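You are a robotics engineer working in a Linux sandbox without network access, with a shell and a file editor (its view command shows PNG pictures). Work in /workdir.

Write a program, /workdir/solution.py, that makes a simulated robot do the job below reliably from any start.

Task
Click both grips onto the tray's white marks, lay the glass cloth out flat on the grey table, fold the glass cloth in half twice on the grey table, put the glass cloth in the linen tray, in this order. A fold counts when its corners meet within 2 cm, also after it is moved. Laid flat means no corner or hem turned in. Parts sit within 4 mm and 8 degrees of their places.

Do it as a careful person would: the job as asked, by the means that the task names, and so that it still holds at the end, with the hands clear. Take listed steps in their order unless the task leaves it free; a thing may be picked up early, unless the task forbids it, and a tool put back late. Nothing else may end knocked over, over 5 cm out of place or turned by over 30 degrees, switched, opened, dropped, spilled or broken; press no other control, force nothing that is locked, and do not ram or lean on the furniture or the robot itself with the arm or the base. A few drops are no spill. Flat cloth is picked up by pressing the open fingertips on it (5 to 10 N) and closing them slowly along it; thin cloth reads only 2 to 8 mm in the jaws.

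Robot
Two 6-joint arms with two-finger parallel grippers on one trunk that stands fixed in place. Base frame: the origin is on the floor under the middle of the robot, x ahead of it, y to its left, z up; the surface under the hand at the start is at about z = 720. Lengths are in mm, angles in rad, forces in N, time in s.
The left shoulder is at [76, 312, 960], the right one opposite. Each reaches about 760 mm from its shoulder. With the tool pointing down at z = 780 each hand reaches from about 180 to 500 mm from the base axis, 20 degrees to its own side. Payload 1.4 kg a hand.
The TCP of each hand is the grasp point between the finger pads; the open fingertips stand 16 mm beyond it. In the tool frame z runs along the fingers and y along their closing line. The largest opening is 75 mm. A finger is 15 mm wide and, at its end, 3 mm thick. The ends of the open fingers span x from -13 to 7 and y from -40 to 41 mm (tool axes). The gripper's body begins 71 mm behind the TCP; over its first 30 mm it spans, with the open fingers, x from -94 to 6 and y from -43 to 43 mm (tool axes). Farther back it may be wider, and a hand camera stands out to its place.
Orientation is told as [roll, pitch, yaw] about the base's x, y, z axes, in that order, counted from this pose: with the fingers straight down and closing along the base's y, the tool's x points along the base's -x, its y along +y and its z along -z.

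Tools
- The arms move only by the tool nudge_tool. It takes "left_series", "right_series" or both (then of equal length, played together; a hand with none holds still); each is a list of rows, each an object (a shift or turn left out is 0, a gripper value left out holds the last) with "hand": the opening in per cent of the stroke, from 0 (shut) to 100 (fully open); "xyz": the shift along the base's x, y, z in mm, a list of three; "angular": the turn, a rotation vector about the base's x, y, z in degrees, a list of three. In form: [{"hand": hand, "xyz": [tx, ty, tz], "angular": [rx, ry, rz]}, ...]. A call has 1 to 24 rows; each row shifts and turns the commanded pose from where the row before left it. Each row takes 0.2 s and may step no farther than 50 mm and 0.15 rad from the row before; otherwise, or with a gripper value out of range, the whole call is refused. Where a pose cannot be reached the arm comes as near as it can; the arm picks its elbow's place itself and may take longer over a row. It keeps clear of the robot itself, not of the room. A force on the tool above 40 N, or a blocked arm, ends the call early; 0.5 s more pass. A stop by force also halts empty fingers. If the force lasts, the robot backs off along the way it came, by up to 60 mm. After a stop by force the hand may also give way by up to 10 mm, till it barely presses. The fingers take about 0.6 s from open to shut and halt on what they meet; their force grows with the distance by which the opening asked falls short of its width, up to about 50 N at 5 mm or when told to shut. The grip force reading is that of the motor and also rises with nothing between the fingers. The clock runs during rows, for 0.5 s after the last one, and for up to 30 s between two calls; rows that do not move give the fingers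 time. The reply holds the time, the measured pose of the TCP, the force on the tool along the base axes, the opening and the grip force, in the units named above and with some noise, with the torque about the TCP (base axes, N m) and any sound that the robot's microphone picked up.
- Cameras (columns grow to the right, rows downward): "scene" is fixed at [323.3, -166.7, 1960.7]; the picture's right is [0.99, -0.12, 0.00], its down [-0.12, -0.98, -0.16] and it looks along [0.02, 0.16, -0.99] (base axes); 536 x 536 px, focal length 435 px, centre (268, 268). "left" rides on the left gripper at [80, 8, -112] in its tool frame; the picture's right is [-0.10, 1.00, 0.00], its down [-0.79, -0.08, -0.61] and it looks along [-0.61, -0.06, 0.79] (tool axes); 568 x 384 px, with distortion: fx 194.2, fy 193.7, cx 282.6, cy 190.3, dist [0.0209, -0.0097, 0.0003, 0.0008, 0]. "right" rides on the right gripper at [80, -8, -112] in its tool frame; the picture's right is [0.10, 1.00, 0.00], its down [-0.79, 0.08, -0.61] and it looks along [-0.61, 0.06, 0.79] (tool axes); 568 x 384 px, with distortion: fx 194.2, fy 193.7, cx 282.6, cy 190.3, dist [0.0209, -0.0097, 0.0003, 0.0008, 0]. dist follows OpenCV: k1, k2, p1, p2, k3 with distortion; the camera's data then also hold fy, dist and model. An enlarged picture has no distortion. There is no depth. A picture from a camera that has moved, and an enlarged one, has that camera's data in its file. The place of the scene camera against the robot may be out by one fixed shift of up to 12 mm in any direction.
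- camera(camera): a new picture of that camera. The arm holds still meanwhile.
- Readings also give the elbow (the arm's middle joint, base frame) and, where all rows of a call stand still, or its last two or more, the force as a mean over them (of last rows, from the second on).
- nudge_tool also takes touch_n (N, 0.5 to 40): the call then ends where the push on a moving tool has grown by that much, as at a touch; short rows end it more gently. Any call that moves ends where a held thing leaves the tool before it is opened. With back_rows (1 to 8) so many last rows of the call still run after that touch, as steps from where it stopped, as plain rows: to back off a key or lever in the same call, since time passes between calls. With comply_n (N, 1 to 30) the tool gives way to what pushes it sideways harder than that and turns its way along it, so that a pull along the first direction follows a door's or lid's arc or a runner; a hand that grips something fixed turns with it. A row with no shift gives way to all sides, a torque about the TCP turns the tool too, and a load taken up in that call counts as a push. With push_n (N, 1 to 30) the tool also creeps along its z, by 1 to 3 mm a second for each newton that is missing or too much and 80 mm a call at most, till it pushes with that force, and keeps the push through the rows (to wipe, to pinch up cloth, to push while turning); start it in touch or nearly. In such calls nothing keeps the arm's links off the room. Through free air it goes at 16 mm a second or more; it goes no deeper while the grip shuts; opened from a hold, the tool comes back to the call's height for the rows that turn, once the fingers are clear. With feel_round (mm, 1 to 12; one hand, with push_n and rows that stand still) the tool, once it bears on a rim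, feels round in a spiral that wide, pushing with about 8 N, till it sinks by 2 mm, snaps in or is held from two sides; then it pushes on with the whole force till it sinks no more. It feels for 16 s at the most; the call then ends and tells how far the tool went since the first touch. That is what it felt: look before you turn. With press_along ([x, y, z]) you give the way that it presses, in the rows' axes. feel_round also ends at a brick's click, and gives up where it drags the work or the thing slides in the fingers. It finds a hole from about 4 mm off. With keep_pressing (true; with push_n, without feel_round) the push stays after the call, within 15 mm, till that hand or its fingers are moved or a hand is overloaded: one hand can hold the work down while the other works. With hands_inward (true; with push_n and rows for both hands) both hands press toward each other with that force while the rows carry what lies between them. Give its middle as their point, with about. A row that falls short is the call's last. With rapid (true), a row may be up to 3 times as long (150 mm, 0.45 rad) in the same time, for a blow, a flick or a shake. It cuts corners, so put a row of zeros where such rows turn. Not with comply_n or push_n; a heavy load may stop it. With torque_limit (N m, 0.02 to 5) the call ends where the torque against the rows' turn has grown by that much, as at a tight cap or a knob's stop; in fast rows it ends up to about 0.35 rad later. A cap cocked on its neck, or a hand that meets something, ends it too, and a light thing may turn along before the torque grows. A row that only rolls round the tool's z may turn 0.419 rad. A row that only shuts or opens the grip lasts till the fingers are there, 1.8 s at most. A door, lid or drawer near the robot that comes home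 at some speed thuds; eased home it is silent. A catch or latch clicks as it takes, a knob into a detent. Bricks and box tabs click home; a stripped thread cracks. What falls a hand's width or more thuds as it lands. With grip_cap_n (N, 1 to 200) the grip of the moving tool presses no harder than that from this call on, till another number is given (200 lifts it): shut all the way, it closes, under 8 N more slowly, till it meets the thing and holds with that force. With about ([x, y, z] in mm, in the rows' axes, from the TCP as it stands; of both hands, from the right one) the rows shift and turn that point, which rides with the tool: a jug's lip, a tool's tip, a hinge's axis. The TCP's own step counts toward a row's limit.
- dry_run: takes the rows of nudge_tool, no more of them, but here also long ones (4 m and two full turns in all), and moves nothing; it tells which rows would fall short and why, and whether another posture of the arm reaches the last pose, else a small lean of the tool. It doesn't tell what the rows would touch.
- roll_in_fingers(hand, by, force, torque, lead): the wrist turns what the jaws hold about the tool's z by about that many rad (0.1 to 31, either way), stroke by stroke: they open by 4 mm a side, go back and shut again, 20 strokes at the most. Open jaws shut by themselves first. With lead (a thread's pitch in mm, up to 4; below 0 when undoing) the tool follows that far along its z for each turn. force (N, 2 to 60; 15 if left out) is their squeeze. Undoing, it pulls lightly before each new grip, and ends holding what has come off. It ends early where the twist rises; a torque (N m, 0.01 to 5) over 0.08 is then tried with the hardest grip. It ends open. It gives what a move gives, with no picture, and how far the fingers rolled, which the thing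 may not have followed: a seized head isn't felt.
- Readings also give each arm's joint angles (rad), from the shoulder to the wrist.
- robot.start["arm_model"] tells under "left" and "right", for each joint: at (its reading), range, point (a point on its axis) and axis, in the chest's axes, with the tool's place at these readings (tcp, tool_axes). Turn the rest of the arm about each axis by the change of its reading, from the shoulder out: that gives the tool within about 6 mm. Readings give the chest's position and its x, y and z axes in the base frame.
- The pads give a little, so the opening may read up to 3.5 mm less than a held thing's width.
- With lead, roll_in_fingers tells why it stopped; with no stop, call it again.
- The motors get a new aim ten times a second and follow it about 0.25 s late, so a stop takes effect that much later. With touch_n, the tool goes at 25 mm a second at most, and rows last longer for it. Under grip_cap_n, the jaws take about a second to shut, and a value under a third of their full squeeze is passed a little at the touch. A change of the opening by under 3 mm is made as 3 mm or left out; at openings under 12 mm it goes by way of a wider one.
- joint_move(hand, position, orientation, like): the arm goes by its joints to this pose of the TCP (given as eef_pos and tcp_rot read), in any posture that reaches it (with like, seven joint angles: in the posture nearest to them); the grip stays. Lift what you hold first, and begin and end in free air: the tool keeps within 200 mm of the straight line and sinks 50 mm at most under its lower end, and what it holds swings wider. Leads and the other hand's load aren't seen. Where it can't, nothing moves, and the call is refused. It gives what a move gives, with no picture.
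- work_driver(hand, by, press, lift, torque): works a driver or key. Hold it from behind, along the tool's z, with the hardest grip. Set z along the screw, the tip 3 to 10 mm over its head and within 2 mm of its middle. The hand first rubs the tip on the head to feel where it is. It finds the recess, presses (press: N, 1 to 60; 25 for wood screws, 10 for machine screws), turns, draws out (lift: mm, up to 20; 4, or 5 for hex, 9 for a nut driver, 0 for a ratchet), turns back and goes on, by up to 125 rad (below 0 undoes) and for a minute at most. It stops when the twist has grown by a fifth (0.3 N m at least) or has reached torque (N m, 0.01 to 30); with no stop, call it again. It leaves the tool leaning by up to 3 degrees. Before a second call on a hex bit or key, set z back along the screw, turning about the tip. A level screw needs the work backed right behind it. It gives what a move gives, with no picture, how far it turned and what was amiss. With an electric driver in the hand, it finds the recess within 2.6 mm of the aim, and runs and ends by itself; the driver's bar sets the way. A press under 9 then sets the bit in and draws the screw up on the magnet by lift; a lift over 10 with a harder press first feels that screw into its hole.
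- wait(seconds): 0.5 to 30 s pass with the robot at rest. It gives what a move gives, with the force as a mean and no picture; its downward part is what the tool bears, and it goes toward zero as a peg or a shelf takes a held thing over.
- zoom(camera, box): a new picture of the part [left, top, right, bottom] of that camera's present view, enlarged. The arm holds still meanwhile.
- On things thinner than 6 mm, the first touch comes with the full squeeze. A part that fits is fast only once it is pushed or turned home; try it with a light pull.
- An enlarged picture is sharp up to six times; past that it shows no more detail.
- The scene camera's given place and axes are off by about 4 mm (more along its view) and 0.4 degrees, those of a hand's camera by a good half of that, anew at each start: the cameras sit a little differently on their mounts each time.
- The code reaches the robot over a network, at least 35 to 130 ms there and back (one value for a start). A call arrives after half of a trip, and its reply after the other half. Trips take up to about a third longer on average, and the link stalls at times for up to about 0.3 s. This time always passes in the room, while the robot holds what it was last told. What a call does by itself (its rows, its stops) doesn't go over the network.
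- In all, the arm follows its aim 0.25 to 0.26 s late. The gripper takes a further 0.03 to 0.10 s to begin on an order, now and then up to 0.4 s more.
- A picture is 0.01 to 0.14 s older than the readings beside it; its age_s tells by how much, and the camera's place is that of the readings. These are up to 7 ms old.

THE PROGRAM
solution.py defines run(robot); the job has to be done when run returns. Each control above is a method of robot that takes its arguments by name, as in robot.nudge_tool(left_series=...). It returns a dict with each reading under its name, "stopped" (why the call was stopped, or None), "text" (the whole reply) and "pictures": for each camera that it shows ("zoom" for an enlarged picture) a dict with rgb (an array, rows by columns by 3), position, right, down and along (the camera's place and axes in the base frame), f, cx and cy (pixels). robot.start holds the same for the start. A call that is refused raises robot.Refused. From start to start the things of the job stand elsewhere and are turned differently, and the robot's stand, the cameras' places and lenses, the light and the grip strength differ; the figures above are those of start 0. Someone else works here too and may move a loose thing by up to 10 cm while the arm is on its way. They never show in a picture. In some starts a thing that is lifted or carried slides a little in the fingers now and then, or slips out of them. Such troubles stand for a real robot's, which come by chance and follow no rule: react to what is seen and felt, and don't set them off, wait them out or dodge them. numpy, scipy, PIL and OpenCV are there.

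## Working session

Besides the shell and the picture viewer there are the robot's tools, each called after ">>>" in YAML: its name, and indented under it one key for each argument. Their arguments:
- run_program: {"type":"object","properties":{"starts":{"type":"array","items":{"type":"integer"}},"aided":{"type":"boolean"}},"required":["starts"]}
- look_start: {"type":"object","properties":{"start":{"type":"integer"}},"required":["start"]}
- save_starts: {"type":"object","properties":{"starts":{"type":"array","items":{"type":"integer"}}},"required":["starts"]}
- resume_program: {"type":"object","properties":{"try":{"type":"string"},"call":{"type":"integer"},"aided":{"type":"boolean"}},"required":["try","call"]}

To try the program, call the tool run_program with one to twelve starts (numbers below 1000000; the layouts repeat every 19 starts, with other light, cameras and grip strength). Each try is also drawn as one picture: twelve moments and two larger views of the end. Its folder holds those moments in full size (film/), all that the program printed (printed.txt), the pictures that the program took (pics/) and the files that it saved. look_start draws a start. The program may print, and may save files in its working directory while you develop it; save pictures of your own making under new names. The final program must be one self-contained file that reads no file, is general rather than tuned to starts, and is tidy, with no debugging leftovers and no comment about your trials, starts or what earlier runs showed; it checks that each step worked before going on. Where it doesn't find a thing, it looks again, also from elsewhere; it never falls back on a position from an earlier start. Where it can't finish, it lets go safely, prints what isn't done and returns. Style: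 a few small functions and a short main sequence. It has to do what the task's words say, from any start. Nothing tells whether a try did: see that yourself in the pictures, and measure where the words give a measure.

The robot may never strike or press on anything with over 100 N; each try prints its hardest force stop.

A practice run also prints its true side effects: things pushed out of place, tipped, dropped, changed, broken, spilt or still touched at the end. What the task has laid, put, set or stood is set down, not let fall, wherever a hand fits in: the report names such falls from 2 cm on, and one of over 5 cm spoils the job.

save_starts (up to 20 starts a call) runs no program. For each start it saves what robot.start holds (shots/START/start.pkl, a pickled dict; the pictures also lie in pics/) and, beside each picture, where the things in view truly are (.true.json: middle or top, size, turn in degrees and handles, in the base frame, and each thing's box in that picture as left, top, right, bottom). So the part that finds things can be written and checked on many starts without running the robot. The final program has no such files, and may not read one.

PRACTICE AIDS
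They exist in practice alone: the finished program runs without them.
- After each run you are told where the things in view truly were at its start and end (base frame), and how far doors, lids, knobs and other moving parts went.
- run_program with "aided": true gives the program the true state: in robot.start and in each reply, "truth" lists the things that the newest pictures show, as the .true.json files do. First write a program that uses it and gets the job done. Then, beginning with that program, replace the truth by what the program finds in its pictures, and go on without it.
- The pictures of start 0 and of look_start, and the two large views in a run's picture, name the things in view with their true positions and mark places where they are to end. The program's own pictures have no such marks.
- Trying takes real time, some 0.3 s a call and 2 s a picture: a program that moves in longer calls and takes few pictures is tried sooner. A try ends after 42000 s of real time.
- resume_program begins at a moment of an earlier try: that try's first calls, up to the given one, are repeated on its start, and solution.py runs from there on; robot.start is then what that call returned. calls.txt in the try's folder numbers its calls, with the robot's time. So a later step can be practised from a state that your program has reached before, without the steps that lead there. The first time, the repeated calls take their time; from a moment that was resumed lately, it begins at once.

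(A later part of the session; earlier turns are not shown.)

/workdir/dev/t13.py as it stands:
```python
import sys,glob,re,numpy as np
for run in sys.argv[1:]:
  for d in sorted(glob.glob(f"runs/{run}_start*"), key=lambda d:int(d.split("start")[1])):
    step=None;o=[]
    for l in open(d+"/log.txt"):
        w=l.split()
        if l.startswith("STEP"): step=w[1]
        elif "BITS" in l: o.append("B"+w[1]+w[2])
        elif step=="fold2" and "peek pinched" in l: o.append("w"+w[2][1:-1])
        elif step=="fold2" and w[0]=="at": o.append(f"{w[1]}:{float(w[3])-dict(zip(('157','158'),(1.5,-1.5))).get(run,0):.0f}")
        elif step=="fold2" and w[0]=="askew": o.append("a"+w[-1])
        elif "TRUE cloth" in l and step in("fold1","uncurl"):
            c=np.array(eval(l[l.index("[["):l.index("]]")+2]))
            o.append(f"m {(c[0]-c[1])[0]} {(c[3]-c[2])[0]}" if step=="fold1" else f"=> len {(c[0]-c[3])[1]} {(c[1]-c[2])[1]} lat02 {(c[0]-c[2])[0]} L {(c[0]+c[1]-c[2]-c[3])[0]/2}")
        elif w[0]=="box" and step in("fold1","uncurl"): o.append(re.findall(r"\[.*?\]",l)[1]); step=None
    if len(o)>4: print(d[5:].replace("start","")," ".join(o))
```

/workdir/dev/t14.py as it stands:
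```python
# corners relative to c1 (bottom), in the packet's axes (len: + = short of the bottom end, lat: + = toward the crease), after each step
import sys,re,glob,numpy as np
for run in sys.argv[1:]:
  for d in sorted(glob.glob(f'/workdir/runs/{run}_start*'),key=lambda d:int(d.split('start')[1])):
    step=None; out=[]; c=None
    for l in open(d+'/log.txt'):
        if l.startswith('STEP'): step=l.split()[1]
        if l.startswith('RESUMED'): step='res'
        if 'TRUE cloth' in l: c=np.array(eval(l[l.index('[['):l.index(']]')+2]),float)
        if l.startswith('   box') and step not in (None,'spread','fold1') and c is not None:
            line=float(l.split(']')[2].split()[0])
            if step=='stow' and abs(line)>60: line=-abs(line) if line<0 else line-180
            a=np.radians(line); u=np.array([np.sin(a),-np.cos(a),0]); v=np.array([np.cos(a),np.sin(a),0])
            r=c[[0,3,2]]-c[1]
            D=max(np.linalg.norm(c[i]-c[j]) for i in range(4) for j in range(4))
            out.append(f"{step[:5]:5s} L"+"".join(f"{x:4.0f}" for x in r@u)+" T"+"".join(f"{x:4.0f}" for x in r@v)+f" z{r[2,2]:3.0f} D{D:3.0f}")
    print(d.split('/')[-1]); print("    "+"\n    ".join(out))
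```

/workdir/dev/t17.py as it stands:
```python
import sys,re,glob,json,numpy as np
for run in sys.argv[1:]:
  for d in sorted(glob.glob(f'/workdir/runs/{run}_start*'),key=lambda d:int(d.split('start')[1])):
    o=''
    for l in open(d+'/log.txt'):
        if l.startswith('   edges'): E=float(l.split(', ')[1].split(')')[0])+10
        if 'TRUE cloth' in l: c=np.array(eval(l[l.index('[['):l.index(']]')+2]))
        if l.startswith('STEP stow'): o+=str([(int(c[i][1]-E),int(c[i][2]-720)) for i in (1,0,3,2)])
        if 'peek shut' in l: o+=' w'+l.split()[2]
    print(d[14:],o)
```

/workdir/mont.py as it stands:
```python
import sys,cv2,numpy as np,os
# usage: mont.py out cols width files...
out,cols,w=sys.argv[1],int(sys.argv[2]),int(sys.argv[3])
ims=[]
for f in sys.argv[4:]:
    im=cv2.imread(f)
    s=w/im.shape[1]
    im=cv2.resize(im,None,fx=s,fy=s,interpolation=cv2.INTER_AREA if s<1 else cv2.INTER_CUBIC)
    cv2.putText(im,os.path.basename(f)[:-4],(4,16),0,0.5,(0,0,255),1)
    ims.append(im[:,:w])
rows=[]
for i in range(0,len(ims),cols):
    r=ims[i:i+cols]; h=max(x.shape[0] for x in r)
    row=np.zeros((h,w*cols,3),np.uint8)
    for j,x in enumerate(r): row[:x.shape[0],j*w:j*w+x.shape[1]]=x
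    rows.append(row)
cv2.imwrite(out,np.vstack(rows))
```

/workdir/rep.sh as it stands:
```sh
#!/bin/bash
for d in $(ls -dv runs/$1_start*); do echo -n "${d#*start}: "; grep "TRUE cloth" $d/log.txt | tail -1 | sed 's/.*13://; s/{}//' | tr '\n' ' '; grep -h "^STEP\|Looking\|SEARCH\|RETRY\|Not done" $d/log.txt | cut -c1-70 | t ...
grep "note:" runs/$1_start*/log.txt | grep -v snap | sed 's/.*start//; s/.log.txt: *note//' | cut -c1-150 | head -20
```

```bash
cd /workdir && ./rep.sh 177; python3 dev/t13.py 177; python3 dev/t14.py 177 | grep "start\|slide\|stow" | tr -d '\n' | sed 's/177_start/\n/g'; echo; python3 dev/t17.py 177
```

```text
89:  [12.1 19.3  5.7 14.5 16.3 19.9]  spread spread fold1 fold2 unroll uncurl slide spread Looking again: no two corners lie open. Not done: folding the cloth and putting it in the tray (it does not li home 
103:  [230.5 183.4 190.4 368.2 300.  356. ]  spread spread Looking again: the corner is no longer there. spread Looking again: the corner is no longer there. Not done: folding the cloth and putting it in the tray (it does not li home 
104:  [144.  155.6 169.4 233.1 155.3 310. ]  Looking again: a place is out of reach.    SEARCH loose_grip right    SEARCH loose_grip left Looking again: the grip is no longer there.    SEARCH loose_grip right    SEARCH loose_grip left Looking again: a place is out of reach.    SEARCH loose_grip right    SEARCH loose_grip left Looking again: a place is out of reach.    SEARCH loose_grip right    SEARCH loose_grip left Looking again: a place is out of reach.    SEARCH loose_grip right    SEARCH loose_grip left Looking again: a place is out of reach.    SEARCH loose_grip right    SEARCH loose_grip left Looking again: a place is out of reach.    SEARCH loose_grip right    SEARCH loose_grip left Looking again: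 a place is out of reach.    SEARCH loose_grip right    SEARCH loose_grip left Looking again: no loose grip is in sight.    SEARCH loose_grip right    SEARCH loose_grip left Looking again: a place is out of reach.    SEARCH loose_grip right    SEARCH loose_grip left Looking again: a place is out of reach.    SEARCH loose_grip right    SEARCH loose_grip left Looking again: a place is out of reach. Not done: clicking on both grips, and all work on the cloth (the grips home Looking again: the tray is out of reach. Looking again: the tray is out of reach. Looking again: the tray is out of reach. Looking again: the tray is out of reach. Looking again: the tray is out of reach. Not done: putting the tray back in its place (the tray would not slide 
105:  [12.2  6.5  7.8  9.9 13.9  8.7]  spread spread fold1 fold2 uncurl slide stow home 
106:  [79.6 75.9  8.1  6.7 10.2 76. ]  spread spread spread fold1 fold2 uncurl slide stow home 
107:  [7.  5.1 6.2 2.2 8.2 5.8]  spread spread fold1 fold2 uncurl slide stow home 
108:  [ 7.  11.7  6.3  8.1 10.8 12.2]  spread spread fold1 fold2 uncurl slide stow home 
109:  [10.5  7.1  6.7  2.4  7.5 10.3]  spread spread fold1 fold2 uncurl slide stow home 
110:  [12.2  6.2  5.4  7.9 10.8  5.9]  Looking again: the white mark is not in sight. Looking again: the white mark is not in sight. Looking again: the white mark is not in sight. spread spread fold1 fold2 uncurl slide stow home 
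111:  [17.5 20.4  7.  18.7 20.7 24.1]  spread spread fold1 fold2 unroll uncurl slide stow home 
112:  [213.6 179.3 193.5 357.4 273.6 359.4]  spread spread Looking again: the corner is no longer there. spread Looking again: the corner is no longer there. Not done: folding the cloth and putting it in the tray (it does not li home 
113:  [7.5 5.2 6.7 3.3 6.8 8.4]  spread spread fold1 fold2 uncurl slide stow home 
104: 138.1 ["left hand out of reach, approached as far as the arm can: row 2 (row 2: the arm can't take that pose from this posture; short by 6.0 mm a
104: 139.1 ["left hand out of reach, approached as far as the arm can: row 2 (row 2: the arm can't take that pose from this posture; short by 4.0 mm a
104: 159.7 ["left hand out of reach, approached as far as the arm can: row 2 (row 2: the arm would meet the robot's body; short by 31.0 mm and 0.105 r
104: 194.1 ['left hand out of reach, approached as far as the arm can: row 16 (row 16: the arm would meet the other arm; short by 32.0 mm and 0.105 ra
104: 220.9 ['left hand out of reach, approached as far as the arm can: row 16 (row 16: the arm would meet the other arm; short by 18.0 mm and 0.052 ra
104: 247.7 ['left hand out of reach, approached as far as the arm can: row 16 (row 16: the arm would meet the other arm; short by 19.0 mm and 0.07 rad
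104: 274.3 ['left hand out of reach, approached as far as the arm can: row 16 (row 16: the arm would meet the other arm; short by 20.0 mm and 0.07 rad
104: 300.9 ['left hand out of reach, approached as far as the arm can: row 16 (row 16: the arm would meet the other arm; short by 27.0 mm and 0.087 ra
104: 327.4 ['left hand out of reach, approached as far as the arm can: row 16 (row 16: the arm would meet the other arm; short by 18.0 mm and 0.052 ra
104: 373.6 ['left hand out of reach, approached as far as the arm can: row 16 (row 16: the arm would meet the other arm; short by 17.0 mm and 0.052 ra
104: 400.3 ['left hand out of reach, approached as far as the arm can: row 16 (row 16: the arm would meet the other arm; short by 23.0 mm and 0.07 rad
104: 426.9 ['left hand out of reach, approached as far as the arm can: row 16 (row 16: the arm would meet the other arm; short by 19.0 mm and 0.052 ra
107: 336.2 ['stopped in row 3 (right hand): the held thing left the tool; the commanded pose is now the measured one']
108: 495.3 ['left hand out of reach, approached as far as the arm can: row 1 (row 1: the arm is stretched; short by 9.0 mm and 0.017 rad)']
111: 420.9 ['stopped in row 6 (left hand): the held thing left the tool; the commanded pose is now the measured one']
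113: 393.3 ['stopped in row 6 (left hand): the held thing left the tool; the commanded pose is now the measured one']
89: 389.0 ['stopped in row 6 (left hand): the held thing left the tool; the commanded pose is now the measured one']
177_89 m -6 -9 [506.  155.4] w4.0 -76:14 -50:10 a16.0 a0.5 => len -16 -12 lat02 -13 L -6.5 [269.4 156.2]
177_105 m -9 -8 [497.3 154.7] w4.9 -76:10 -54:2 a-0.8 => len -11 -15 lat02 -15 L -7.0 [250. 155.]
177_106 m -8 -7 [498.3 159. ] w4.0 -76:8 -54:0 a11.7 a-1.8 => len -14 -19 lat02 -15 L -11.0 [248. 155.]
177_107 m -9 -9 [497.8 158. ] w3.9 -76:8 -54:0 a0.7 => len -6 -10 lat02 -14 L -6.0 [250.  155.9]
177_108 m -6 -6 [496.2 161.1] w4.5 -76:6 -57:-4 a16.0 a13.7 a-1.6 => len -11 -17 lat02 -9 L -1.0 [248.7 156.2]
177_109 m -10 -9 [504.3 156.1] w4.2 -76:16 -48:2 a0.7 => len -7 -12 lat02 -11 L -3.0 [252. 155.]
177_110 m -12 -6 [500.3 163. ] w4.8 -76:14 -50:2 a5.9 a-1.6 => len -6 -5 lat02 -12 L -3.0 [251. 156.]
177_111 m -19 -8 [499. 155.] w4.1 -76:12 -51:-6 a10.2 a6.0 a2.7 => len -16 -29 lat02 -10 L 3.5 [251. 153.]
177_113 m -10 -7 [502.5 156.5] w4.4 -76:10 -53:4 a-3.8 => len -11 -17 lat02 -14 L -6.5 [251. 157.]

89    slide L  -1 -10 -13 T  -3   1   8 z -4 D 17
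103
104
105    slide L  -5 -13 -16 T  -9  -1   6 z -1 D 19    stow  L   1  -7  -4 T -11  -5   1 z  5 D 14
106    slide L  -6 -20 -19 T  -8   7   7 z  1 D 21    stow  L -44 -46 -45 T -65 -59 -60 z  7 D 79
107    slide L  -4  -9 -10 T  -8  -2   6 z  1 D 15    stow  L  -2  -2   1 T  -7  -5  -0 z  5 D  8
108    slide L  -5 -17 -17 T  -9  -7   1 z  2 D 18    stow  L  -4 -11 -12 T  -6  -7  -1 z  4 D 13
109    slide L  -6 -11 -12 T -10  -5   2 z  0 D 13    stow  L  -5  -6  -1 T -10  -9  -5 z  5 D 11
110    slide L  -1  -7  -6 T -13  -5  -1 z  4 D 14    stow  L   2  -0   4 T -14  -8  -5 z  4 D 14
111    slide L -15 -30 -30 T -18 -15  -8 z -6 D 35    stow  L  -3 -18 -17 T -16 -16 -11 z  9 D 25
112
113    slide L  -5 -13 -15 T  -8  -1   6 z -3 D 17    stow  L  -2  -5  -1 T  -6  -7  -2 z  6 D  9
177_start89 
177_start103 
177_start104 
177_start105 [(11, -4), (16, -4), (24, -11), (27, -5)] w4.5
177_start106 [(6, 0), (12, 1), (26, -3), (25, 1)] w4.0
177_start107 [(14, -5), (18, -5), (23, -7), (24, -4)] w3.9
177_start108 [(5, 0), (10, 2), (22, -2), (22, 2)] w5.0
177_start109 [(14, -7), (20, -8), (25, -12), (26, -7)] w3.7
177_start110 [(13, -3), (13, -2), (20, -3), (19, 1)] w4.0
177_start111 [(-7, 1), (7, -6), (22, -10), (23, -5)] w4.8
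177_start112 
177_start113 [(12, -6), (17, -7), (25, -13), (27, -9)] w3.7
```

```bash
cd /workdir && sed -n '1,/SEARCH/p' runs/177_start104/log.txt | tail -42 | cut -c1-220; echo; sed -n '1,/STEP/p' runs/177_start110/log.txt | grep -B6 "Looking" | cut -c1-200
```

```text
   TRUE grip  in tray [ 50. -20.] [725.0, 747.0] yaw 0.0 tilt 0 tray [403.0, 220.0] 0.0
      grip [457.3 188.4 736. ] 14.7 72.0 89.3 0.07 1.01
   locate#6 left chg [3.4 1.2 1.3] [ 0.4 -0.8  0. ] err [-3.2 -7.4 -4.9] [-1.8  1.4  1.2] sd [0.8 0.9 0.5] [0.2 0.2 0.2] fit 230 / 1062 chi 1.6
   locate#7 left chg [0.6 0.5 0.1] [ 0.1 -0.1  0. ] err [-0.1 -6.1 -3.5] [-1.3  0.5  1.3] sd [0.7 0.7 0.6] [0.3 0.2 0.2] fit 176 / 902 chi 0.2
      grip [455.8 187.3 736. ] 14.0 80.9 89.9 0.14 1.02
   locate#8 left chg [-0.3 -0.8 -0.2] [-0.1  0.1 -0.1] err [ 1.1 -5.6 -3.4] [-1.3  0.3  1.3] sd [0.5 0.7 1.3] [0.4 0.2 0.2] fit 245 / 685 chi 0.1
      mark 0.1 0.52 1.04
      held 0.5 1.3 width 13.6
   locate#9 left chg [-0.7  0.6 -0.5] [ 0.1  0.2 -0. ] err [ 1.5 -6.4 -3.6] [-1.4  0.3  1.2] sd [0.5 1.9 2.2] [0.5 0.3 0.3] fit 242 / 351 chi 0.1
   TRUE grip over in tray [-163.    1.] [748.0, 770.0] yaw 0.0 tilt 0 tray [403.0, 220.0] 0.0
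   TRUE grip over in tray [162.   3.] [766.0, 788.0] yaw 0.0 tilt 0 tray [403.0, 220.0] 0.0
      in 0 2 [-2.8  0.   8.7]
      in 0 9 [-2.7 -1.1  7.4]
   TRUE grip over in tray [-163.    1.] [748.0, 770.0] yaw 0.0 tilt 0 tray [403.0, 220.0] 0.0
   TRUE grip over in tray [167.   4.] [770.0, 792.0] yaw 0.0 tilt 1 tray [403.0, 220.0] 0.0
      in 1.4 2 [-1.  -0.1  1.9]
      press 0 9 [-2.  -2.1 -4. ] 9.4
      press 0 16 [-2.5 -2.9 -5.8] 17.6
      press 0 22 [-2.8 -3.6 -7.1] 24.5
      press 0 27 [ -4.4  -3.6 -11.9] 29.4
      press 2.5 9 [-2.1 -1.6 -4.6] 8.6
      press 2.5 16 [-2.4 -1.9 -6. ] 16.6
      press 2.5 22 [-2.2 -1.9 -7.5] 23.9
      press 2.5 27 [ -4.5  -2.6 -12.4] 28.8
      press -2.5 9 [ 3.1 -1.5  6.9] 14.7
      press -2.5 16 [ 3.1 -2.7  5.2] 20.9
      press -2.5 22 [ 1.9 -2.6  1.7] 28.0
      press -2.5 27 [ 0.5 -3.6 -3.7] 32.7
      press 5 9 [ 2.4 -2.2  5.9] 15.5
      press 5 16 [ 2.  -2.6  4.3] 23.9
      press 5 22 [-0.9 -2.2 -3.4] 30.5
      press 5 27 [ 0.1 -2.1 -4.6] 35.9
      press -5 9 [1.8 2.9 5.7] 19.3
      press -5 16 [0.8 2.3 2.3] 27.2
      press -5 22 [-0.9  1.6 -3.7] 32.9
   note: 138.1 ["left hand out of reach, approached as far as the arm can: row 2 (row 2: the arm can't take that pose from this posture; short by 6.0 mm and 0.017 rad)"]
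   note: 139.1 ["left hand out of reach, approached as far as the arm can: row 2 (row 2: the arm can't take that pose from this posture; short by 4.0 mm and 0.017 rad)"]
Looking again: a place is out of reach.
   tray [308.1 254.3] 27.1 [([305.0, 265.0, 740.0], 27.0)]
   TRUE grip  in tray [-163.7    0.3] [748.0, 770.0] yaw 0.0 tilt 0 tray [305.0, 265.0] 27.0
   TRUE grip  in tray [161.9   2.8] [748.0, 770.0] yaw 0.0 tilt 0 tray [305.0, 265.0] 27.0
   SEARCH loose_grip right

      grip [496.8 234.2 736. ] 16.9 81.0 90.9 0.07 1.02
   locate#1 left chg [ 0.8 -7.1  0.7] [ 1.1  0.9 -2.2] err [0. 0. 0.] [0. 0. 0.] sd [2.9 0.5 1.5] [0.3 0.8 0.2] fit 283 / 1300 chi 2.1
   locate#2 left chg [ 0.3 -0.   0.3] [ 0.   0.5 -0.2] err [ 0.7 -7.1  0.5] [ 1.1  0.9 -2.1] sd [2.2 0.4 1.1] [0.3 0.7 0.1] fit 208 / 1711 chi 0.6
      grip [389.5 265.3 736. ] 14.9 84.0 92.1 0.14 1.02
   locate#3 left chg [-3.5  2.1 -1.1] [ 0.6 -0.6  0.5] err [ 1.4 -6.   1. ] [ 1.2  1.2 -2.4] sd [0.8 1.2 1.3] [0.4 0.4 0.3] fit 224 / 1147 chi 2.8
      mark 4.6 0.29 0.28
Looking again: the white mark is not in sight.
--
      grip [497.2 234.8 736. ] 15.9 78.1 91.0 0.14 0.99
   locate#4 left chg [ 2.2 -1.7  1.1] [-0.2 -0.4 -0.2] err [-2.2 -5.7 -0.6] [ 1.7  0.8 -1.9] sd [0.9 1.1 0.6] [0.3 0.3 0.3] fit 168 / 1565 chi 0.6
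   locate#5 left chg [-0.2 -0.3 -0.5] [-0.1  0.1  0.1] err [-0.1 -7.4  0.5] [ 1.6  0.4 -2.1] sd [0.9 1.  0.6] [0.3 0.3 0.3] fit 168 / 1698 chi 0.3
      grip [450.3 250.8 736. ] 15.7 82.9 93.8 0.14 1.02
   locate#6 left chg [-2.4  2.  -0.4] [0.5 0.2 0.2] err [ 0.  -5.6  0.3] [ 1.5  0.3 -2.1] sd [0.8 1.3 1.3] [0.5 0.3 0.3] fit 214 / 1183 chi 0.9
      mark -8.3 0.29 0.28
Looking again: the white mark is not in sight.
--
      grip [458.4 256.9 736. ] 17.1 81.7 92.0 0.07 1.02
   locate#7 left chg [ 2.  -1.3  1.7] [-0.1 -0.4 -0.2] err [-2.3 -6.5 -0.6] [ 1.9  0.7 -1.8] sd [0.8 1.4 0.7] [0.4 0.2 0.3] fit 163 / 1448 chi 0.7
   locate#8 left chg [-0.5  0.9 -0.7] [-0.1  0.1  0.4] err [-0.4 -7.8  1.2] [ 1.9  0.3 -2. ] sd [0.8 0.8 0.5] [0.3 0.2 0.2] fit 166 / 1643 chi 1.8
      grip [451.8 250.6 736. ] 15.8 82.8 93.9 0.14 1.02
   locate#9 left chg [-2.3  0.5 -0.1] [ 0.2  0.2 -0.1] err [-0.6 -4.3  0.6] [ 1.8  0.2 -1.6] sd [0.7 1.5 1.3] [0.5 0.3 0.4] fit 225 / 1179 chi 0.7
      mark 3.1 0.3 0.28
Looking again: the white mark is not in sight.
```

```bash
cd /workdir && for s in 103 112; do echo == $s; sed -n '/STEP spread/,/STEP home/p' runs/177_start$s/log.txt | grep -v "STATE\|   tray\|peek pressed\|peek gathered" | cut -c1-200; done
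```

```text
== 103
STEP spread
   corners [(0.91, [324, -352], -30, 'right', True), (0.91, [433, -146], -24, 'left', True), (0.64, [398, -244], -30, 'left', True)]
   near right [(0.97, [-31.6, -83.7], -21, 'left', True), (0.88, [-20.1, -17.5], -21, 'left', True)]
      felt [(np.float64(4.1), np.float64(0.9))] [6.2] [array([-0.7,  2.2, -0.1])]
      felt [(np.float64(0.4), np.float64(-0.08))] [7.7] [array([-0.1,  0.4, -0.1])]
   peek slid [[389, -34, 738]] c0 [392 -10 721] 0-3 [ 69 354  -1] 1-2 [ 96 153 -12] 0-1 [-190  132    0] 3-2 [-163  -69  -11]
   TRUE cloth [[393, -9, 721], [582, -142, 721], [486, -295, 733], [323, -364, 722]] 0.43 781.0 01,12,23,30,02,13: [231.1 181.  177.3 361.8 301.  341.1] {}
   box [ 479.7 -224.3  722. ] [404.9 230.6] -11.2 folds 0 edge 428.23262423007304
STEP spread
   corners [(0.89, [322, -357], -30, 'right', True), (0.87, [390, -3], -6, 'left', True), (0.66, [380, -169], 12, 'left', True), (0.63, [392, -243], -30, 'left', True)]
   near right [(0.93, [-15.0, -15.0], -30, 'right', True)]
   near right [(0.93, [-2.3, 0.5], -30, 'right', True)]
      felt [(np.float64(0.3), np.float64(0.2))] [12.5] [array([-1.2,  1.2, -0. ])]
      shut [array([1.7, 0.2, 3. ])]
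   peek pinched [2.0] [[328, -347, 759]] c0 [393  -9 721] 0-3 [ 60 332  -4] 1-2 [ 96 153 -11] 0-1 [-189  133    0] 3-2 [-153  -46   -7]
   near left [(0.88, [1.2, -6.6], -3, 'left', True)]
   near left [(0.9, [0.6, -2.3], -3, 'left', True)]
      felt [(np.float64(-4.4), np.float64(-0.02))] [17.9] [array([-3.1, -0.6,  0.1])]
      felt [(np.float64(-0.4), np.float64(0.02))] [16.5] [array([-0.6, -0. ,  0.1])]
      shut [array([ 1.9, -3.1,  3. ])]
   peek pinched [3.8] [[393, -39, 751]] c0 [390 -40 734] 0-3 [ 48 287  13] 1-2 [ 99 154 -12] 0-1 [-195  100   13] 3-2 [-144  -33  -12]
   peek opened [[396, -32, 737]] c0 [390 -22 722] 0-3 [ 48 305   1] 1-2 [ 99 154 -11] 0-1 [-195  118    1] 3-2 [-144  -33  -11]
   near left [(0.89, [88.3, -71.7], 12, 'left', True), (0.73, [2.9, -2.5], -18, 'left', True)]
   near left []
Looking again: the corner is no longer there.
   TRUE cloth [[391, -21, 721], [585, -140, 721], [486, -294, 732], [314, -364, 721]] 0.45 772.0 01,12,23,30,02,13: [227.6 183.4 186.  351.5 289.3 351.6] {}
   box [ 477.2 -226.4  722. ] [396.1 236.4] -12.1 folds 0 edge 428.23262423007304
STEP spread
   corners [(0.97, [314, -357], -24, 'right', True), (0.81, [385, -20], 6, 'left', True)]
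   near right [(0.83, [-12.8, -11.4], -33, 'right', True)]
   near right [(0.73, [-1.9, 0.3], -33, 'right', True)]
      felt [(np.float64(0.3), np.float64(-0.17))] [14.6] [array([-1. , -0. , -0.1])]
      shut [array([2.5, 0.7, 2. ])]
   peek pinched [2.3] [[323, -345, 757]] c0 [391 -21 721] 0-3 [ 66 319  -4] 1-2 [ 99 154 -11] 0-1 [-194  119    0] 3-2 [-161  -46   -7]
   near left [(0.96, [73.1, -85.8], 3, 'left', True), (0.89, [96.0, -59.0], 21, 'left', True), (0.69, [7.6, 6.4], -9, 'left', True)]
   near left [(0.61, [9.9, 0.8], -24, 'left', True)]
      felt [(np.float64(-0.1), np.float64(0.64))] [13.4] [array([-2. ,  0.6, -0. ])]
      felt [(np.float64(-0.1), np.float64(0.12))] [13.4] [array([-0.5,  0.2,  0. ])]
      shut [array([ 1.3, -0.4,  3.5])]
   peek pinched [3.8] [[398, -41, 758]] c0 [385 -35 746] 0-3 [ 52 290  25] 1-2 [ 99 154 -11] 0-1 [-200  105   25] 3-2 [-153  -31  -11]
   peek opened [[404, -33, 738]] c0 [397 -10 724] 0-3 [ 64 315   3] 1-2 [ 99 154 -11] 0-1 [-188  130    3] 3-2 [-153  -31  -11]
   near left [(0.99, [55.2, -103.2], -12, 'left', True), (0.74, [-8.4, 7.9], -9, 'left', True), (0.66, [-18.4, -36.1], -9, 'left', True)]
   near left [(0.75, [-10.9, -43.9], -6, 'left', True)]
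Looking again: the corner is no longer there.
   TRUE cloth [[396, -8, 723], [585, -140, 721], [486, -294, 732], [310, -366, 722]] 0.46 773.0 01,12,23,30,02,13: [230.5 183.4 190.4 368.2 300.  356. ] {}
   box [ 478.3 -223.7  722. ] [400.6 237.8] -13.2 folds 0 edge 428.23262423007304
Not done: folding the cloth and putting it in the tray (it does not lie flat).
STEP home
== 112
STEP spread
   corners [(0.92, [273, -273], -30, 'right', True), (0.92, [382, -66], -18, 'left', True)]
   near right [(0.94, [-24.9, -81.1], -12, 'left', True), (0.87, [-10.9, -10.3], -21, 'left', True), (0.67, [-25.4, -50.8], -21, 'right', True)]
      felt [(np.float64(-4.0), np.float64(0.7))] [14.1] [array([ 0.2, -0.1,  0.1])]
      felt [(np.float64(-0.6), np.float64(0.17))] [9.8] [array([-0.2,  0.8,  0.2])]
   peek slid [[357, 40, 738]] c0 [358  79 720] 0-3 [ 84 342  -2] 1-2 [101 146 -11] 0-1 [-179  128   -1] 3-2 [-162  -68  -10]
   TRUE cloth [[360, 80, 721], [537, -49, 721], [436, -195, 732], [274, -263, 722]] 0.41 782.0 01,12,23,30,02,13: [219.  177.9 176.  353.6 285.5 339.1] {}
   box [ 435.  -150.1  722. ] [392.7 224.3] -14.4 folds 0 edge 513.0587782532366
STEP spread
   corners [(0.94, [360, 67], -6, 'left', True), (0.91, [271, -274], -30, 'right', True), (0.68, [343, -85], 0, 'left', True), (0.62, [340, -162], -24, 'left', True)]
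   near right [(0.94, [-16.3, -7.3], -30, 'right', True)]
   near right [(0.94, [-0.0, 1.5], -30, 'right', True)]
      felt [(np.float64(1.0), np.float64(0.41))] [13.0] [array([ 1. ,  1. , -0.1])]
      shut [array([-1.2,  1. ,  0.9])]
   peek pinched [2.2] [[279, -256, 756]] c0 [360  80 721] 0-3 [ 76 322  -4] 1-2 [101 146 -11] 0-1 [-177  129    0] 3-2 [-152  -47   -7]
   near left [(0.88, [11.2, -6.1], -3, 'left', True)]
   near left [(0.91, [2.6, -2.9], -3, 'left', True)]
      felt [(np.float64(-5.5), np.float64(-0.05))] [20.8] [array([-3.6,  0.7,  0.1])]
      felt [(np.float64(-0.2), np.float64(0.16))] [17.0] [array([-0.6,  1. ,  0. ])]
      shut [array([-1. ,  0.3,  1.8])]
   peek pinched [3.8] [[373, 35, 754]] c0 [357  50 737] 0-3 [ 63 276  16] 1-2 [102 147 -11] 0-1 [-181   98   16] 3-2 [-142  -31  -11]
   peek opened [[381, 41, 736]] c0 [363  60 721] 0-3 [ 69 286   0] 1-2 [102 147 -11] 0-1 [-175  108    0] 3-2 [-142  -31  -11]
   near left [(0.9, [85.5, -76.1], 9, 'left', True), (0.68, [-6.2, -36.0], -9, 'left', True)]
   near left []
Looking again: the corner is no longer there.
   TRUE cloth [[358, 67, 721], [538, -48, 721], [436, -195, 732], [263, -273, 721]] 0.43 775.0 01,12,23,30,02,13: [213.6 179.3 190.1 353.  273.6 355.3] {}
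   box [ 432.7 -151.8  722. ] [390.2 229. ] -15.3 folds 0 edge 513.0587782532366
STEP spread
   corners [(1.0, [263, -283], -24, 'right', True), (0.8, [355, 53], 12, 'left', True), (0.71, [319, -124], -30, 'right', True)]
   near right [(0.95, [-15.5, -2.8], -27, 'right', True)]
   near right [(0.9, [0.2, 1.9], -30, 'right', True), (0.62, [22.9, 53.7], -12, 'left', True)]
      felt [(np.float64(0.2), np.float64(0.3))] [14.4] [array([ 2.3, -0.4, -0. ])]
      shut [array([-0.9,  0.3,  0.9])]
   peek pinched [2.7] [[273, -261, 757]] c0 [358  67 721] 0-3 [ 83 316  -6] 1-2 [102 147 -11] 0-1 [-180  115    0] 3-2 [-161  -54   -5]
   near left [(0.76, [12.5, -0.5], 0, 'left', True)]
   near left [(0.62, [-4.8, -38.6], -3, 'left', True)]
Looking again: the corner is no longer there.
   TRUE cloth [[358, 67, 721], [538, -48, 721], [436, -195, 732], [261, -277, 723]] 0.44 775.0 01,12,23,30,02,13: [213.6 179.3 193.5 357.4 273.6 359.4] {}
   box [ 432.8 -152.1  722. ] [390.6 230. ] -15.4 folds 0 edge 513.0587782532366
Not done: folding the cloth and putting it in the tray (it does not lie flat).
STEP home
```

```bash
cd /workdir && cat pp.py; ./pp.py spread 6 300 all 177:103:1 177:112:1; cp m.png m1.png; ./pp.py spread:close 6 300 all 177:103:1 177:112:1; grep "near left" -A8 runs/17[17]_start*/log.txt runs/16[45]_start*/log.txt | grep "peek pinched\|near left" | sed 's/runs.//; s/.log.txt.//' | awk '{printf "%s ", substr($0,1,75); if ($0 ~ /pinched/) print ""}' | sed 's/1[0-9][0-9]_start[0-9]* *\(near left\|peek\)//2g; s/, .left., True//g' | cut -c1-170
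```

```text
#!/usr/bin/env python3
# pp.py step cols width pick RUN:start ... : chosen pictures (python slice/list of indexes among peeks+close+cloth) of a step
import sys,glob,subprocess
step,cols,width,pick,*runs=sys.argv[1:]
kind="peek"
if ":" in step: step,kind=step.split(":")
files=[]
for r in runs:
    run,s,*nth=r.split(":")
    d=f"runs/{run}_start{s}"
    pics=sorted(glob.glob(d+"/d[0-9]*.png"))
    cloths=[i for i,p in enumerate(pics) if p.endswith("_cloth.png")]
    steps,k=[],-1
    for l in open(d+"/log.txt"):
        if "TRUE cloth" in l:k+=1
        if l.startswith("STEP "+step):steps.append(k)
    if not steps: continue
    k=steps[int(nth[0]) if nth else (1 if step=="spread" else 0)]
    part=pics[cloths[k]+1:cloths[k+1]+1 if k+1<len(cloths) else None]
    part=[p for p in part if any(x in p for x in kind.split(",")) or p.endswith("_cloth.png")]
    files+=[part[int(i)] for i in pick.split(",")] if pick!="all" else part
subprocess.run(["python3","mont.py","m.png",cols,width,*files])
print(len(files))
16
14
171_start100   near left [(0.9, [2.2, -5.6], -3)]  [(0.91, [-1.8, -1.2], -3)]  pinched [2.1] [[386, -57, 755]] c0 [367 -43 724] 0-3 [  
171_start101   near left [(0.89, [-2.9, -3.2], -6)]  [(0.89, [-1.3, -0.6], -6)]  pinched [1.9] [[349, 44, 758]] c0 [346  43 725] 0-3 [ 4 
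171_start102   near left [(0.89, [-4.0, -6.8], -12)]  [(0.89, [-1.8, 0.1], -12)]  pinched [0.5] [[344, 4, 755]] c0 [360  23 721] 0-3 [ 65 
171_start102   near left [(0.93, [7.8, -4.2], -12)]  [(0.9, [1.3, 2.5], -12)]  pinched [2.2] [[360, -4, 758]] c0 [352   8 726] 0-3 [ 5 
171_start88   near left [(0.88, [1.9, -5.7], -6)]  [(0.87, [3.1, -1.6], -6)]  pinched [2.9] [[431, -59, 752]] c0 [430 -23 721] 0-3 [ 3 
171_start89   near left [(0.86, [2.6, -6.0], -9)]  [(0.85, [1.3, -2.1], -12)]  pinched [2.4] [[367, 55, 756]] c0 [359  62 727] 0-3 [ 65 
171_start92   near left [(0.93, [0.2, -5.5], -3)]  [(0.9, [0.7, -0.8], -3)]  pinched [2.2] [[357, 45, 756]] c0 [352  44 724] 0-3 [ 59 
171_start94   near left [(0.88, [0.1, -3.5], -6)]  [(0.87, [0.6, -1.3], -6)]  pinched [2.1] [[406, -57, 753]] c0 [397 -41 724] 0-3 [ 5 
171_start95   near left [(0.85, [0.2, -5.5], -3)]  [(0.86, [2.2, -0.8], 0)]  pinched [3.6] [[366, -72, 749]] c0 [377 -40 721] 0-3 [ 3 
171_start95   near left [(0.88, [86.3, -74.9], 9), (0.85, [3.  [(0.82, [2.7, -59.0], -3, 'right', True), (0.74, [1  pinched [3.2] [[376, -64, 758]] c0 [385 -40 724] 0-3 [
171_start95   near left [(0.97, [-10.7, -16.1], 3)]  [(0.95, [-1.5, -2.4], 6), (0.67, [2.6  pinched [2.2] [[280, 66, 758]] c0 [282  83 724] 0-3 [-11 
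171_start96   near left [(0.86, [-1.8, -6.4], -3)]  [(0.86, [-1.2, -2.8], 0)]  pinched [2.9] [[388, -68, 755]] c0 [376 -40 724] 0-3 [ 3 
171_start97   near left [(0.86, [-0.8, -8.5], -9)]  [(0.84, [-1.0, -1.6], -9)]  pinched [2.0] [[361, -14, 754]] c0 [350  26 721] 0-3 [ 5 
171_start98   near left [(0.88, [-2.3, -5.2], -9)]  [(0.88, [-1.1, -1.6], -12)]  pinched [2.2] [[399, -4, 758]] c0 [390  18 724] 0-3 [ 47 
171_start99   near left [(0.89, [-0.8, -8.5], -9)]  [(0.87, [0.8, -2.9], -9)]  pinched [2.7] [[356, -66, 756]] c0 [359 -34 723] 0-3 [ 6 
177_start103   near left [(0.88, [1.2, -6.6], -3)]  [(0.9, [0.6, -2.3], -3)]  pinched [3.8] [[393, -39, 751]] c0 [390 -40 734] 0-3 [  
177_start103   near left [(0.89, [88.3, -71.7], 12), (0.73, [  []  [(0.96, [73.1, -85.8], 3), (0.89, [9  [(0.61, [9.9, 0.8], -24)]  pinched [3.8] [[398, -41, 758]] c0 [38
177_start103   near left [(0.99, [55.2, -103.2], -12), (0.74,  [(0.75, [-10.9, -43.9], -6)]  [(0.89, [0.2, -8.6], -9)]  [(0.89, [-0.0, -1.8], -9)]  pinched [2.1] [[353, 4
177_start106   near left [(0.88, [4.5, -10.0], -6)]  [(0.88, [0.7, -0.8], -6)]  pinched [3.6] [[363, 3, 754]] c0 [352  14 741] 0-3 [ 57 
177_start106   near left [(0.9, [-10.3, 16.5], 6), (0.7, [58.  [(0.75, [-6.6, -56.6], 18), (0.74, [  pinched [3.1] [[368, 18, 752]] c0 [360  22 721] 0-3 [ 6 
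177_start106   near left [(0.93, [-14.3, -22.1], 6)]  [(0.93, [0.4, -1.7], 6), (0.85, [3.2  pinched [2.5] [[273, 131, 758]] c0 [258 136 727] 0-3 [- 
177_start107   near left [(0.88, [-0.5, -9.5], -6)]  [(0.87, [-1.5, -2.1], -6)]  pinched [2.1] [[439, -68, 756]] c0 [423 -43 724] 0-3 [  
177_start108   near left [(0.91, [3.2, -12.9], -6)]  [(0.89, [0.0, -2.3], -6)]  pinched [2.2] [[363, 19, 757]] c0 [363  56 726] 0-3 [ 7 
177_start109   near left [(0.88, [-8.5, -7.5], 0)]  [(0.9, [-0.2, -1.2], 0)]  pinched [2.0] [[383, -68, 758]] c0 [373 -44 726] 0-3 [  
177_start110   near left [(0.91, [-8.5, -8.7], -6)]  [(0.91, [-0.7, 0.3], -6)]  pinched [2.2] [[394, -51, 754]] c0 [391 -33 721] 0-3 [  
177_start111   near left [(0.9, [-6.1, -3.6], -9)]  [(0.9, [-0.5, -1.2], -12)]  pinched [2.4] [[348, 36, 756]] c0 [350  53 724] 0-3 [ 5 
177_start112   near left [(0.88, [11.2, -6.1], -3)]  [(0.91, [2.6, -2.9], -3)]  pinched [3.8] [[373, 35, 754]] c0 [357  50 737] 0-3 [ 6 
177_start112   near left [(0.9, [85.5, -76.1], 9), (0.68, [-6  []  [(0.76, [12.5, -0.5], 0)]  [(0.62, [-4.8, -38.6], -3)]  [(0.86, [0.2, -5.5], -3)]  [(0.85, [1.9, 1.6], 
177_start89   near left [(0.9, [1.7, -7.7], -6)]  [(0.9, [1.6, -1.0], -9)]  pinched [2.0] [[369, 51, 757]] c0 [361  59 726] 0-3 [ 64 
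164_start61   near left [(0.86, [-2.5, -9.3], -6)]  [(0.83, [1.1, -0.9], -9)]  pinched [2.1] [[354, -49, 757]] c0 [346 -43 724] 0-3 [ 5 
164_start63   near left [(0.88, [-1.2, -4.4], -9)]  [(0.89, [2.0, -1.2], -12)]  pinched [2.1] [[352, 38, 754]] c0 [361  43 721] 0-3 [ 64 
164_start64   near left [(0.85, [3.6, -6.1], -9)]  [(0.85, [1.1, -0.9], -9)]  pinched [2.6] [[364, -10, 756]] c0 [346   3 723] 0-3 [ 5 
164_start65   near left [(0.92, [1.5, 0.4], -3)]  [(0.91, [2.7, -1.4], -3)]  pinched [2.7] [[374, -46, 752]] c0 [371 -42 721] 0-3 [ 3 
164_start65   near left [(0.91, [-5.7, 3.2], 3)]  [(0.87, [-0.2, -0.8], 6), (0.7, [14.0  pinched [2.7] [[287, 93, 758]] c0 [283  89 725] 0-3 [-11 
164_start70   near left [(0.88, [-1.2, -3.3], -12)]  [(0.86, [0.5, -3.4], -12)]  pinched [2.0] [[354, 24, 755]] c0 [356  59 727] 0-3 [ 61 
164_start70   near left [(0.88, [-11.8, -5.4], 9)]  [(0.87, [19.2, -58.2], 0, 'right', False), (0.81, [  pinched [2.7] [[278, 149, 759]] c0 [279 175 728] 0-3 [-2 
164_start71   near left [(0.88, [-6.3, -4.6], -9)]  [(0.87, [0.9, -3.9], -6)]  pinched [2.2] [[395, -63, 754]] c0 [384 -39 721] 0-3 [ 4 
164_start73   near left [(0.9, [0.8, -6.6], -6)]  [(0.9, [-0.0, -1.8], -9), (0.64, [7.5  pinched [2.4] [[351, 45, 755]] c0 [356  57 724] 0-3 [ 61 
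164_start76   near left [(0.92, [-5.5, -9.0], -6)]  [(0.89, [1.2, -0.4], -6)]  pinched [2.3] [[398, -40, 758]] c0 [390 -33 725] 0-3 [ 4 
164_start78   near left [(0.9, [-0.2, -4.5], -9)]  [(0.88, [1.5, -2.0], -9)]  pinched [2.3] [[359, -10, 755]] c0 [351  16 747] 0-3 [ 6 
164_start79   near left [(0.86, [4.6, -6.3], -9)]  [(0.85, [-1.5, -1.5], -9)]  pinched [2.1] [[397, 2, 759]] c0 [391   4 725] 0-3 [ 46  
164_start79   near left [(0.9, [-5.5, -10.1], 6)]  [(0.86, [-0.8, 0.2], 6), (0.85, [15.5  pinched [2.1] [[288, 137, 758]] c0 [283 139 725] 0-3 [-1 
164_start80   near left [(0.9, [-1.1, -5.4], -6)]  [(0.89, [1.3, 0.1], -9)]  pinched [2.5] [[351, -41, 757]] c0 [349 -42 725] 0-3 [ 5 
164_start81   near left [(0.88, [2.5, -2.5], 0)]  [(0.9, [0.8, -0.2], 0)]  pinched [2.6] [[379, -56, 753]] c0 [374 -43 721] 0-3 [ 3 
165_start82   near left [(0.89, [2.0, -4.7], -6)]  [(0.89, [-0.8, -0.7], -6)]  pinched [2.7] [[356, 37, 758]] c0 [347  55 726] 0-3 [ 51 
165_start83   near left [(0.87, [-4.2, -6.1], -6)]  [(0.86, [-1.3, -0.1], -9)]  pinched [2.0] [[352, -18, 758]] c0 [361  -9 723] 0-3 [ 6 
165_start84   near left [(0.87, [0.0, -4.5], -6)]  [(0.86, [3.7, -0.6], -6)]  pinched [6.4] [[397, -49, 749]] c0 [393 -32 721] 0-3 [ 5 
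165_start84   near left [(0.85, [1.6, 13.4], -9)]  [(0.81, [1.2, -1.3], -3), (0.62, [8.4  pinched [2.4] [[403, -38, 754]] c0 [403 -27 723] 0-3 [ 6 
165_start85   near left [(0.88, [2.2, -6.6], -3)]  [(0.89, [4.8, -5.2], 0)]  pinched [2.2] [[447, -100, 743]] c0 [436 -85 721] 0-3 [  
165_start86   near left [(0.92, [4.3, -8.3], -9)]  [(0.91, [-0.2, -4.3], -6)]  pinched [2.6] [[353, 50, 754]] c0 [360  74 721] 0-3 [ 65 
165_start87   near left [(0.89, [-0.1, -5.5], -6)]  [(0.88, [0.8, 0.2], -6)]  pinched [2.9] [[359, 3, 755]] c0 [354  14 725] 0-3 [ 59  
165_start89   near left [(0.89, [1.5, -6.8], -9)]  [(0.88, [0.6, -0.9], -12)]  pinched [2.0] [[364, 56, 755]] c0 [355  62 727] 0-3 [ 64 
165_start89   near left [(0.89, [-2.5, -5.5], 0)]  [(0.88, [0.8, -1.8], 0)]  pinched [3.6] [[361, 117, 757]] c0 [348 106 739] 0-3 [   
165_start89   near left [(0.82, [-2.6, 10.3], 6)]  [(0.74, [14.8, 1.1], 9, 'left', False)]  [(0.88, [1.1, -7.6], -3)]  [(0.86, [1.2, -0.3], -3)]  pinched [2.1] [[383, -51
165_start91   near left [(0.87, [0.4, -0.5], -6)]  [(0.87, [0.6, -1.3], -6)]  pinched [2.5] [[386, -58, 753]] c0 [378 -43 721] 0-3 [ 3 
165_start93   near left [(0.88, [9.3, -2.0], -9)]  [(0.88, [2.0, -1.6], -9)]  pinched [2.7] [[369, 58, 753]] c0 [353  66 724] 0-3 [ 59 
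```

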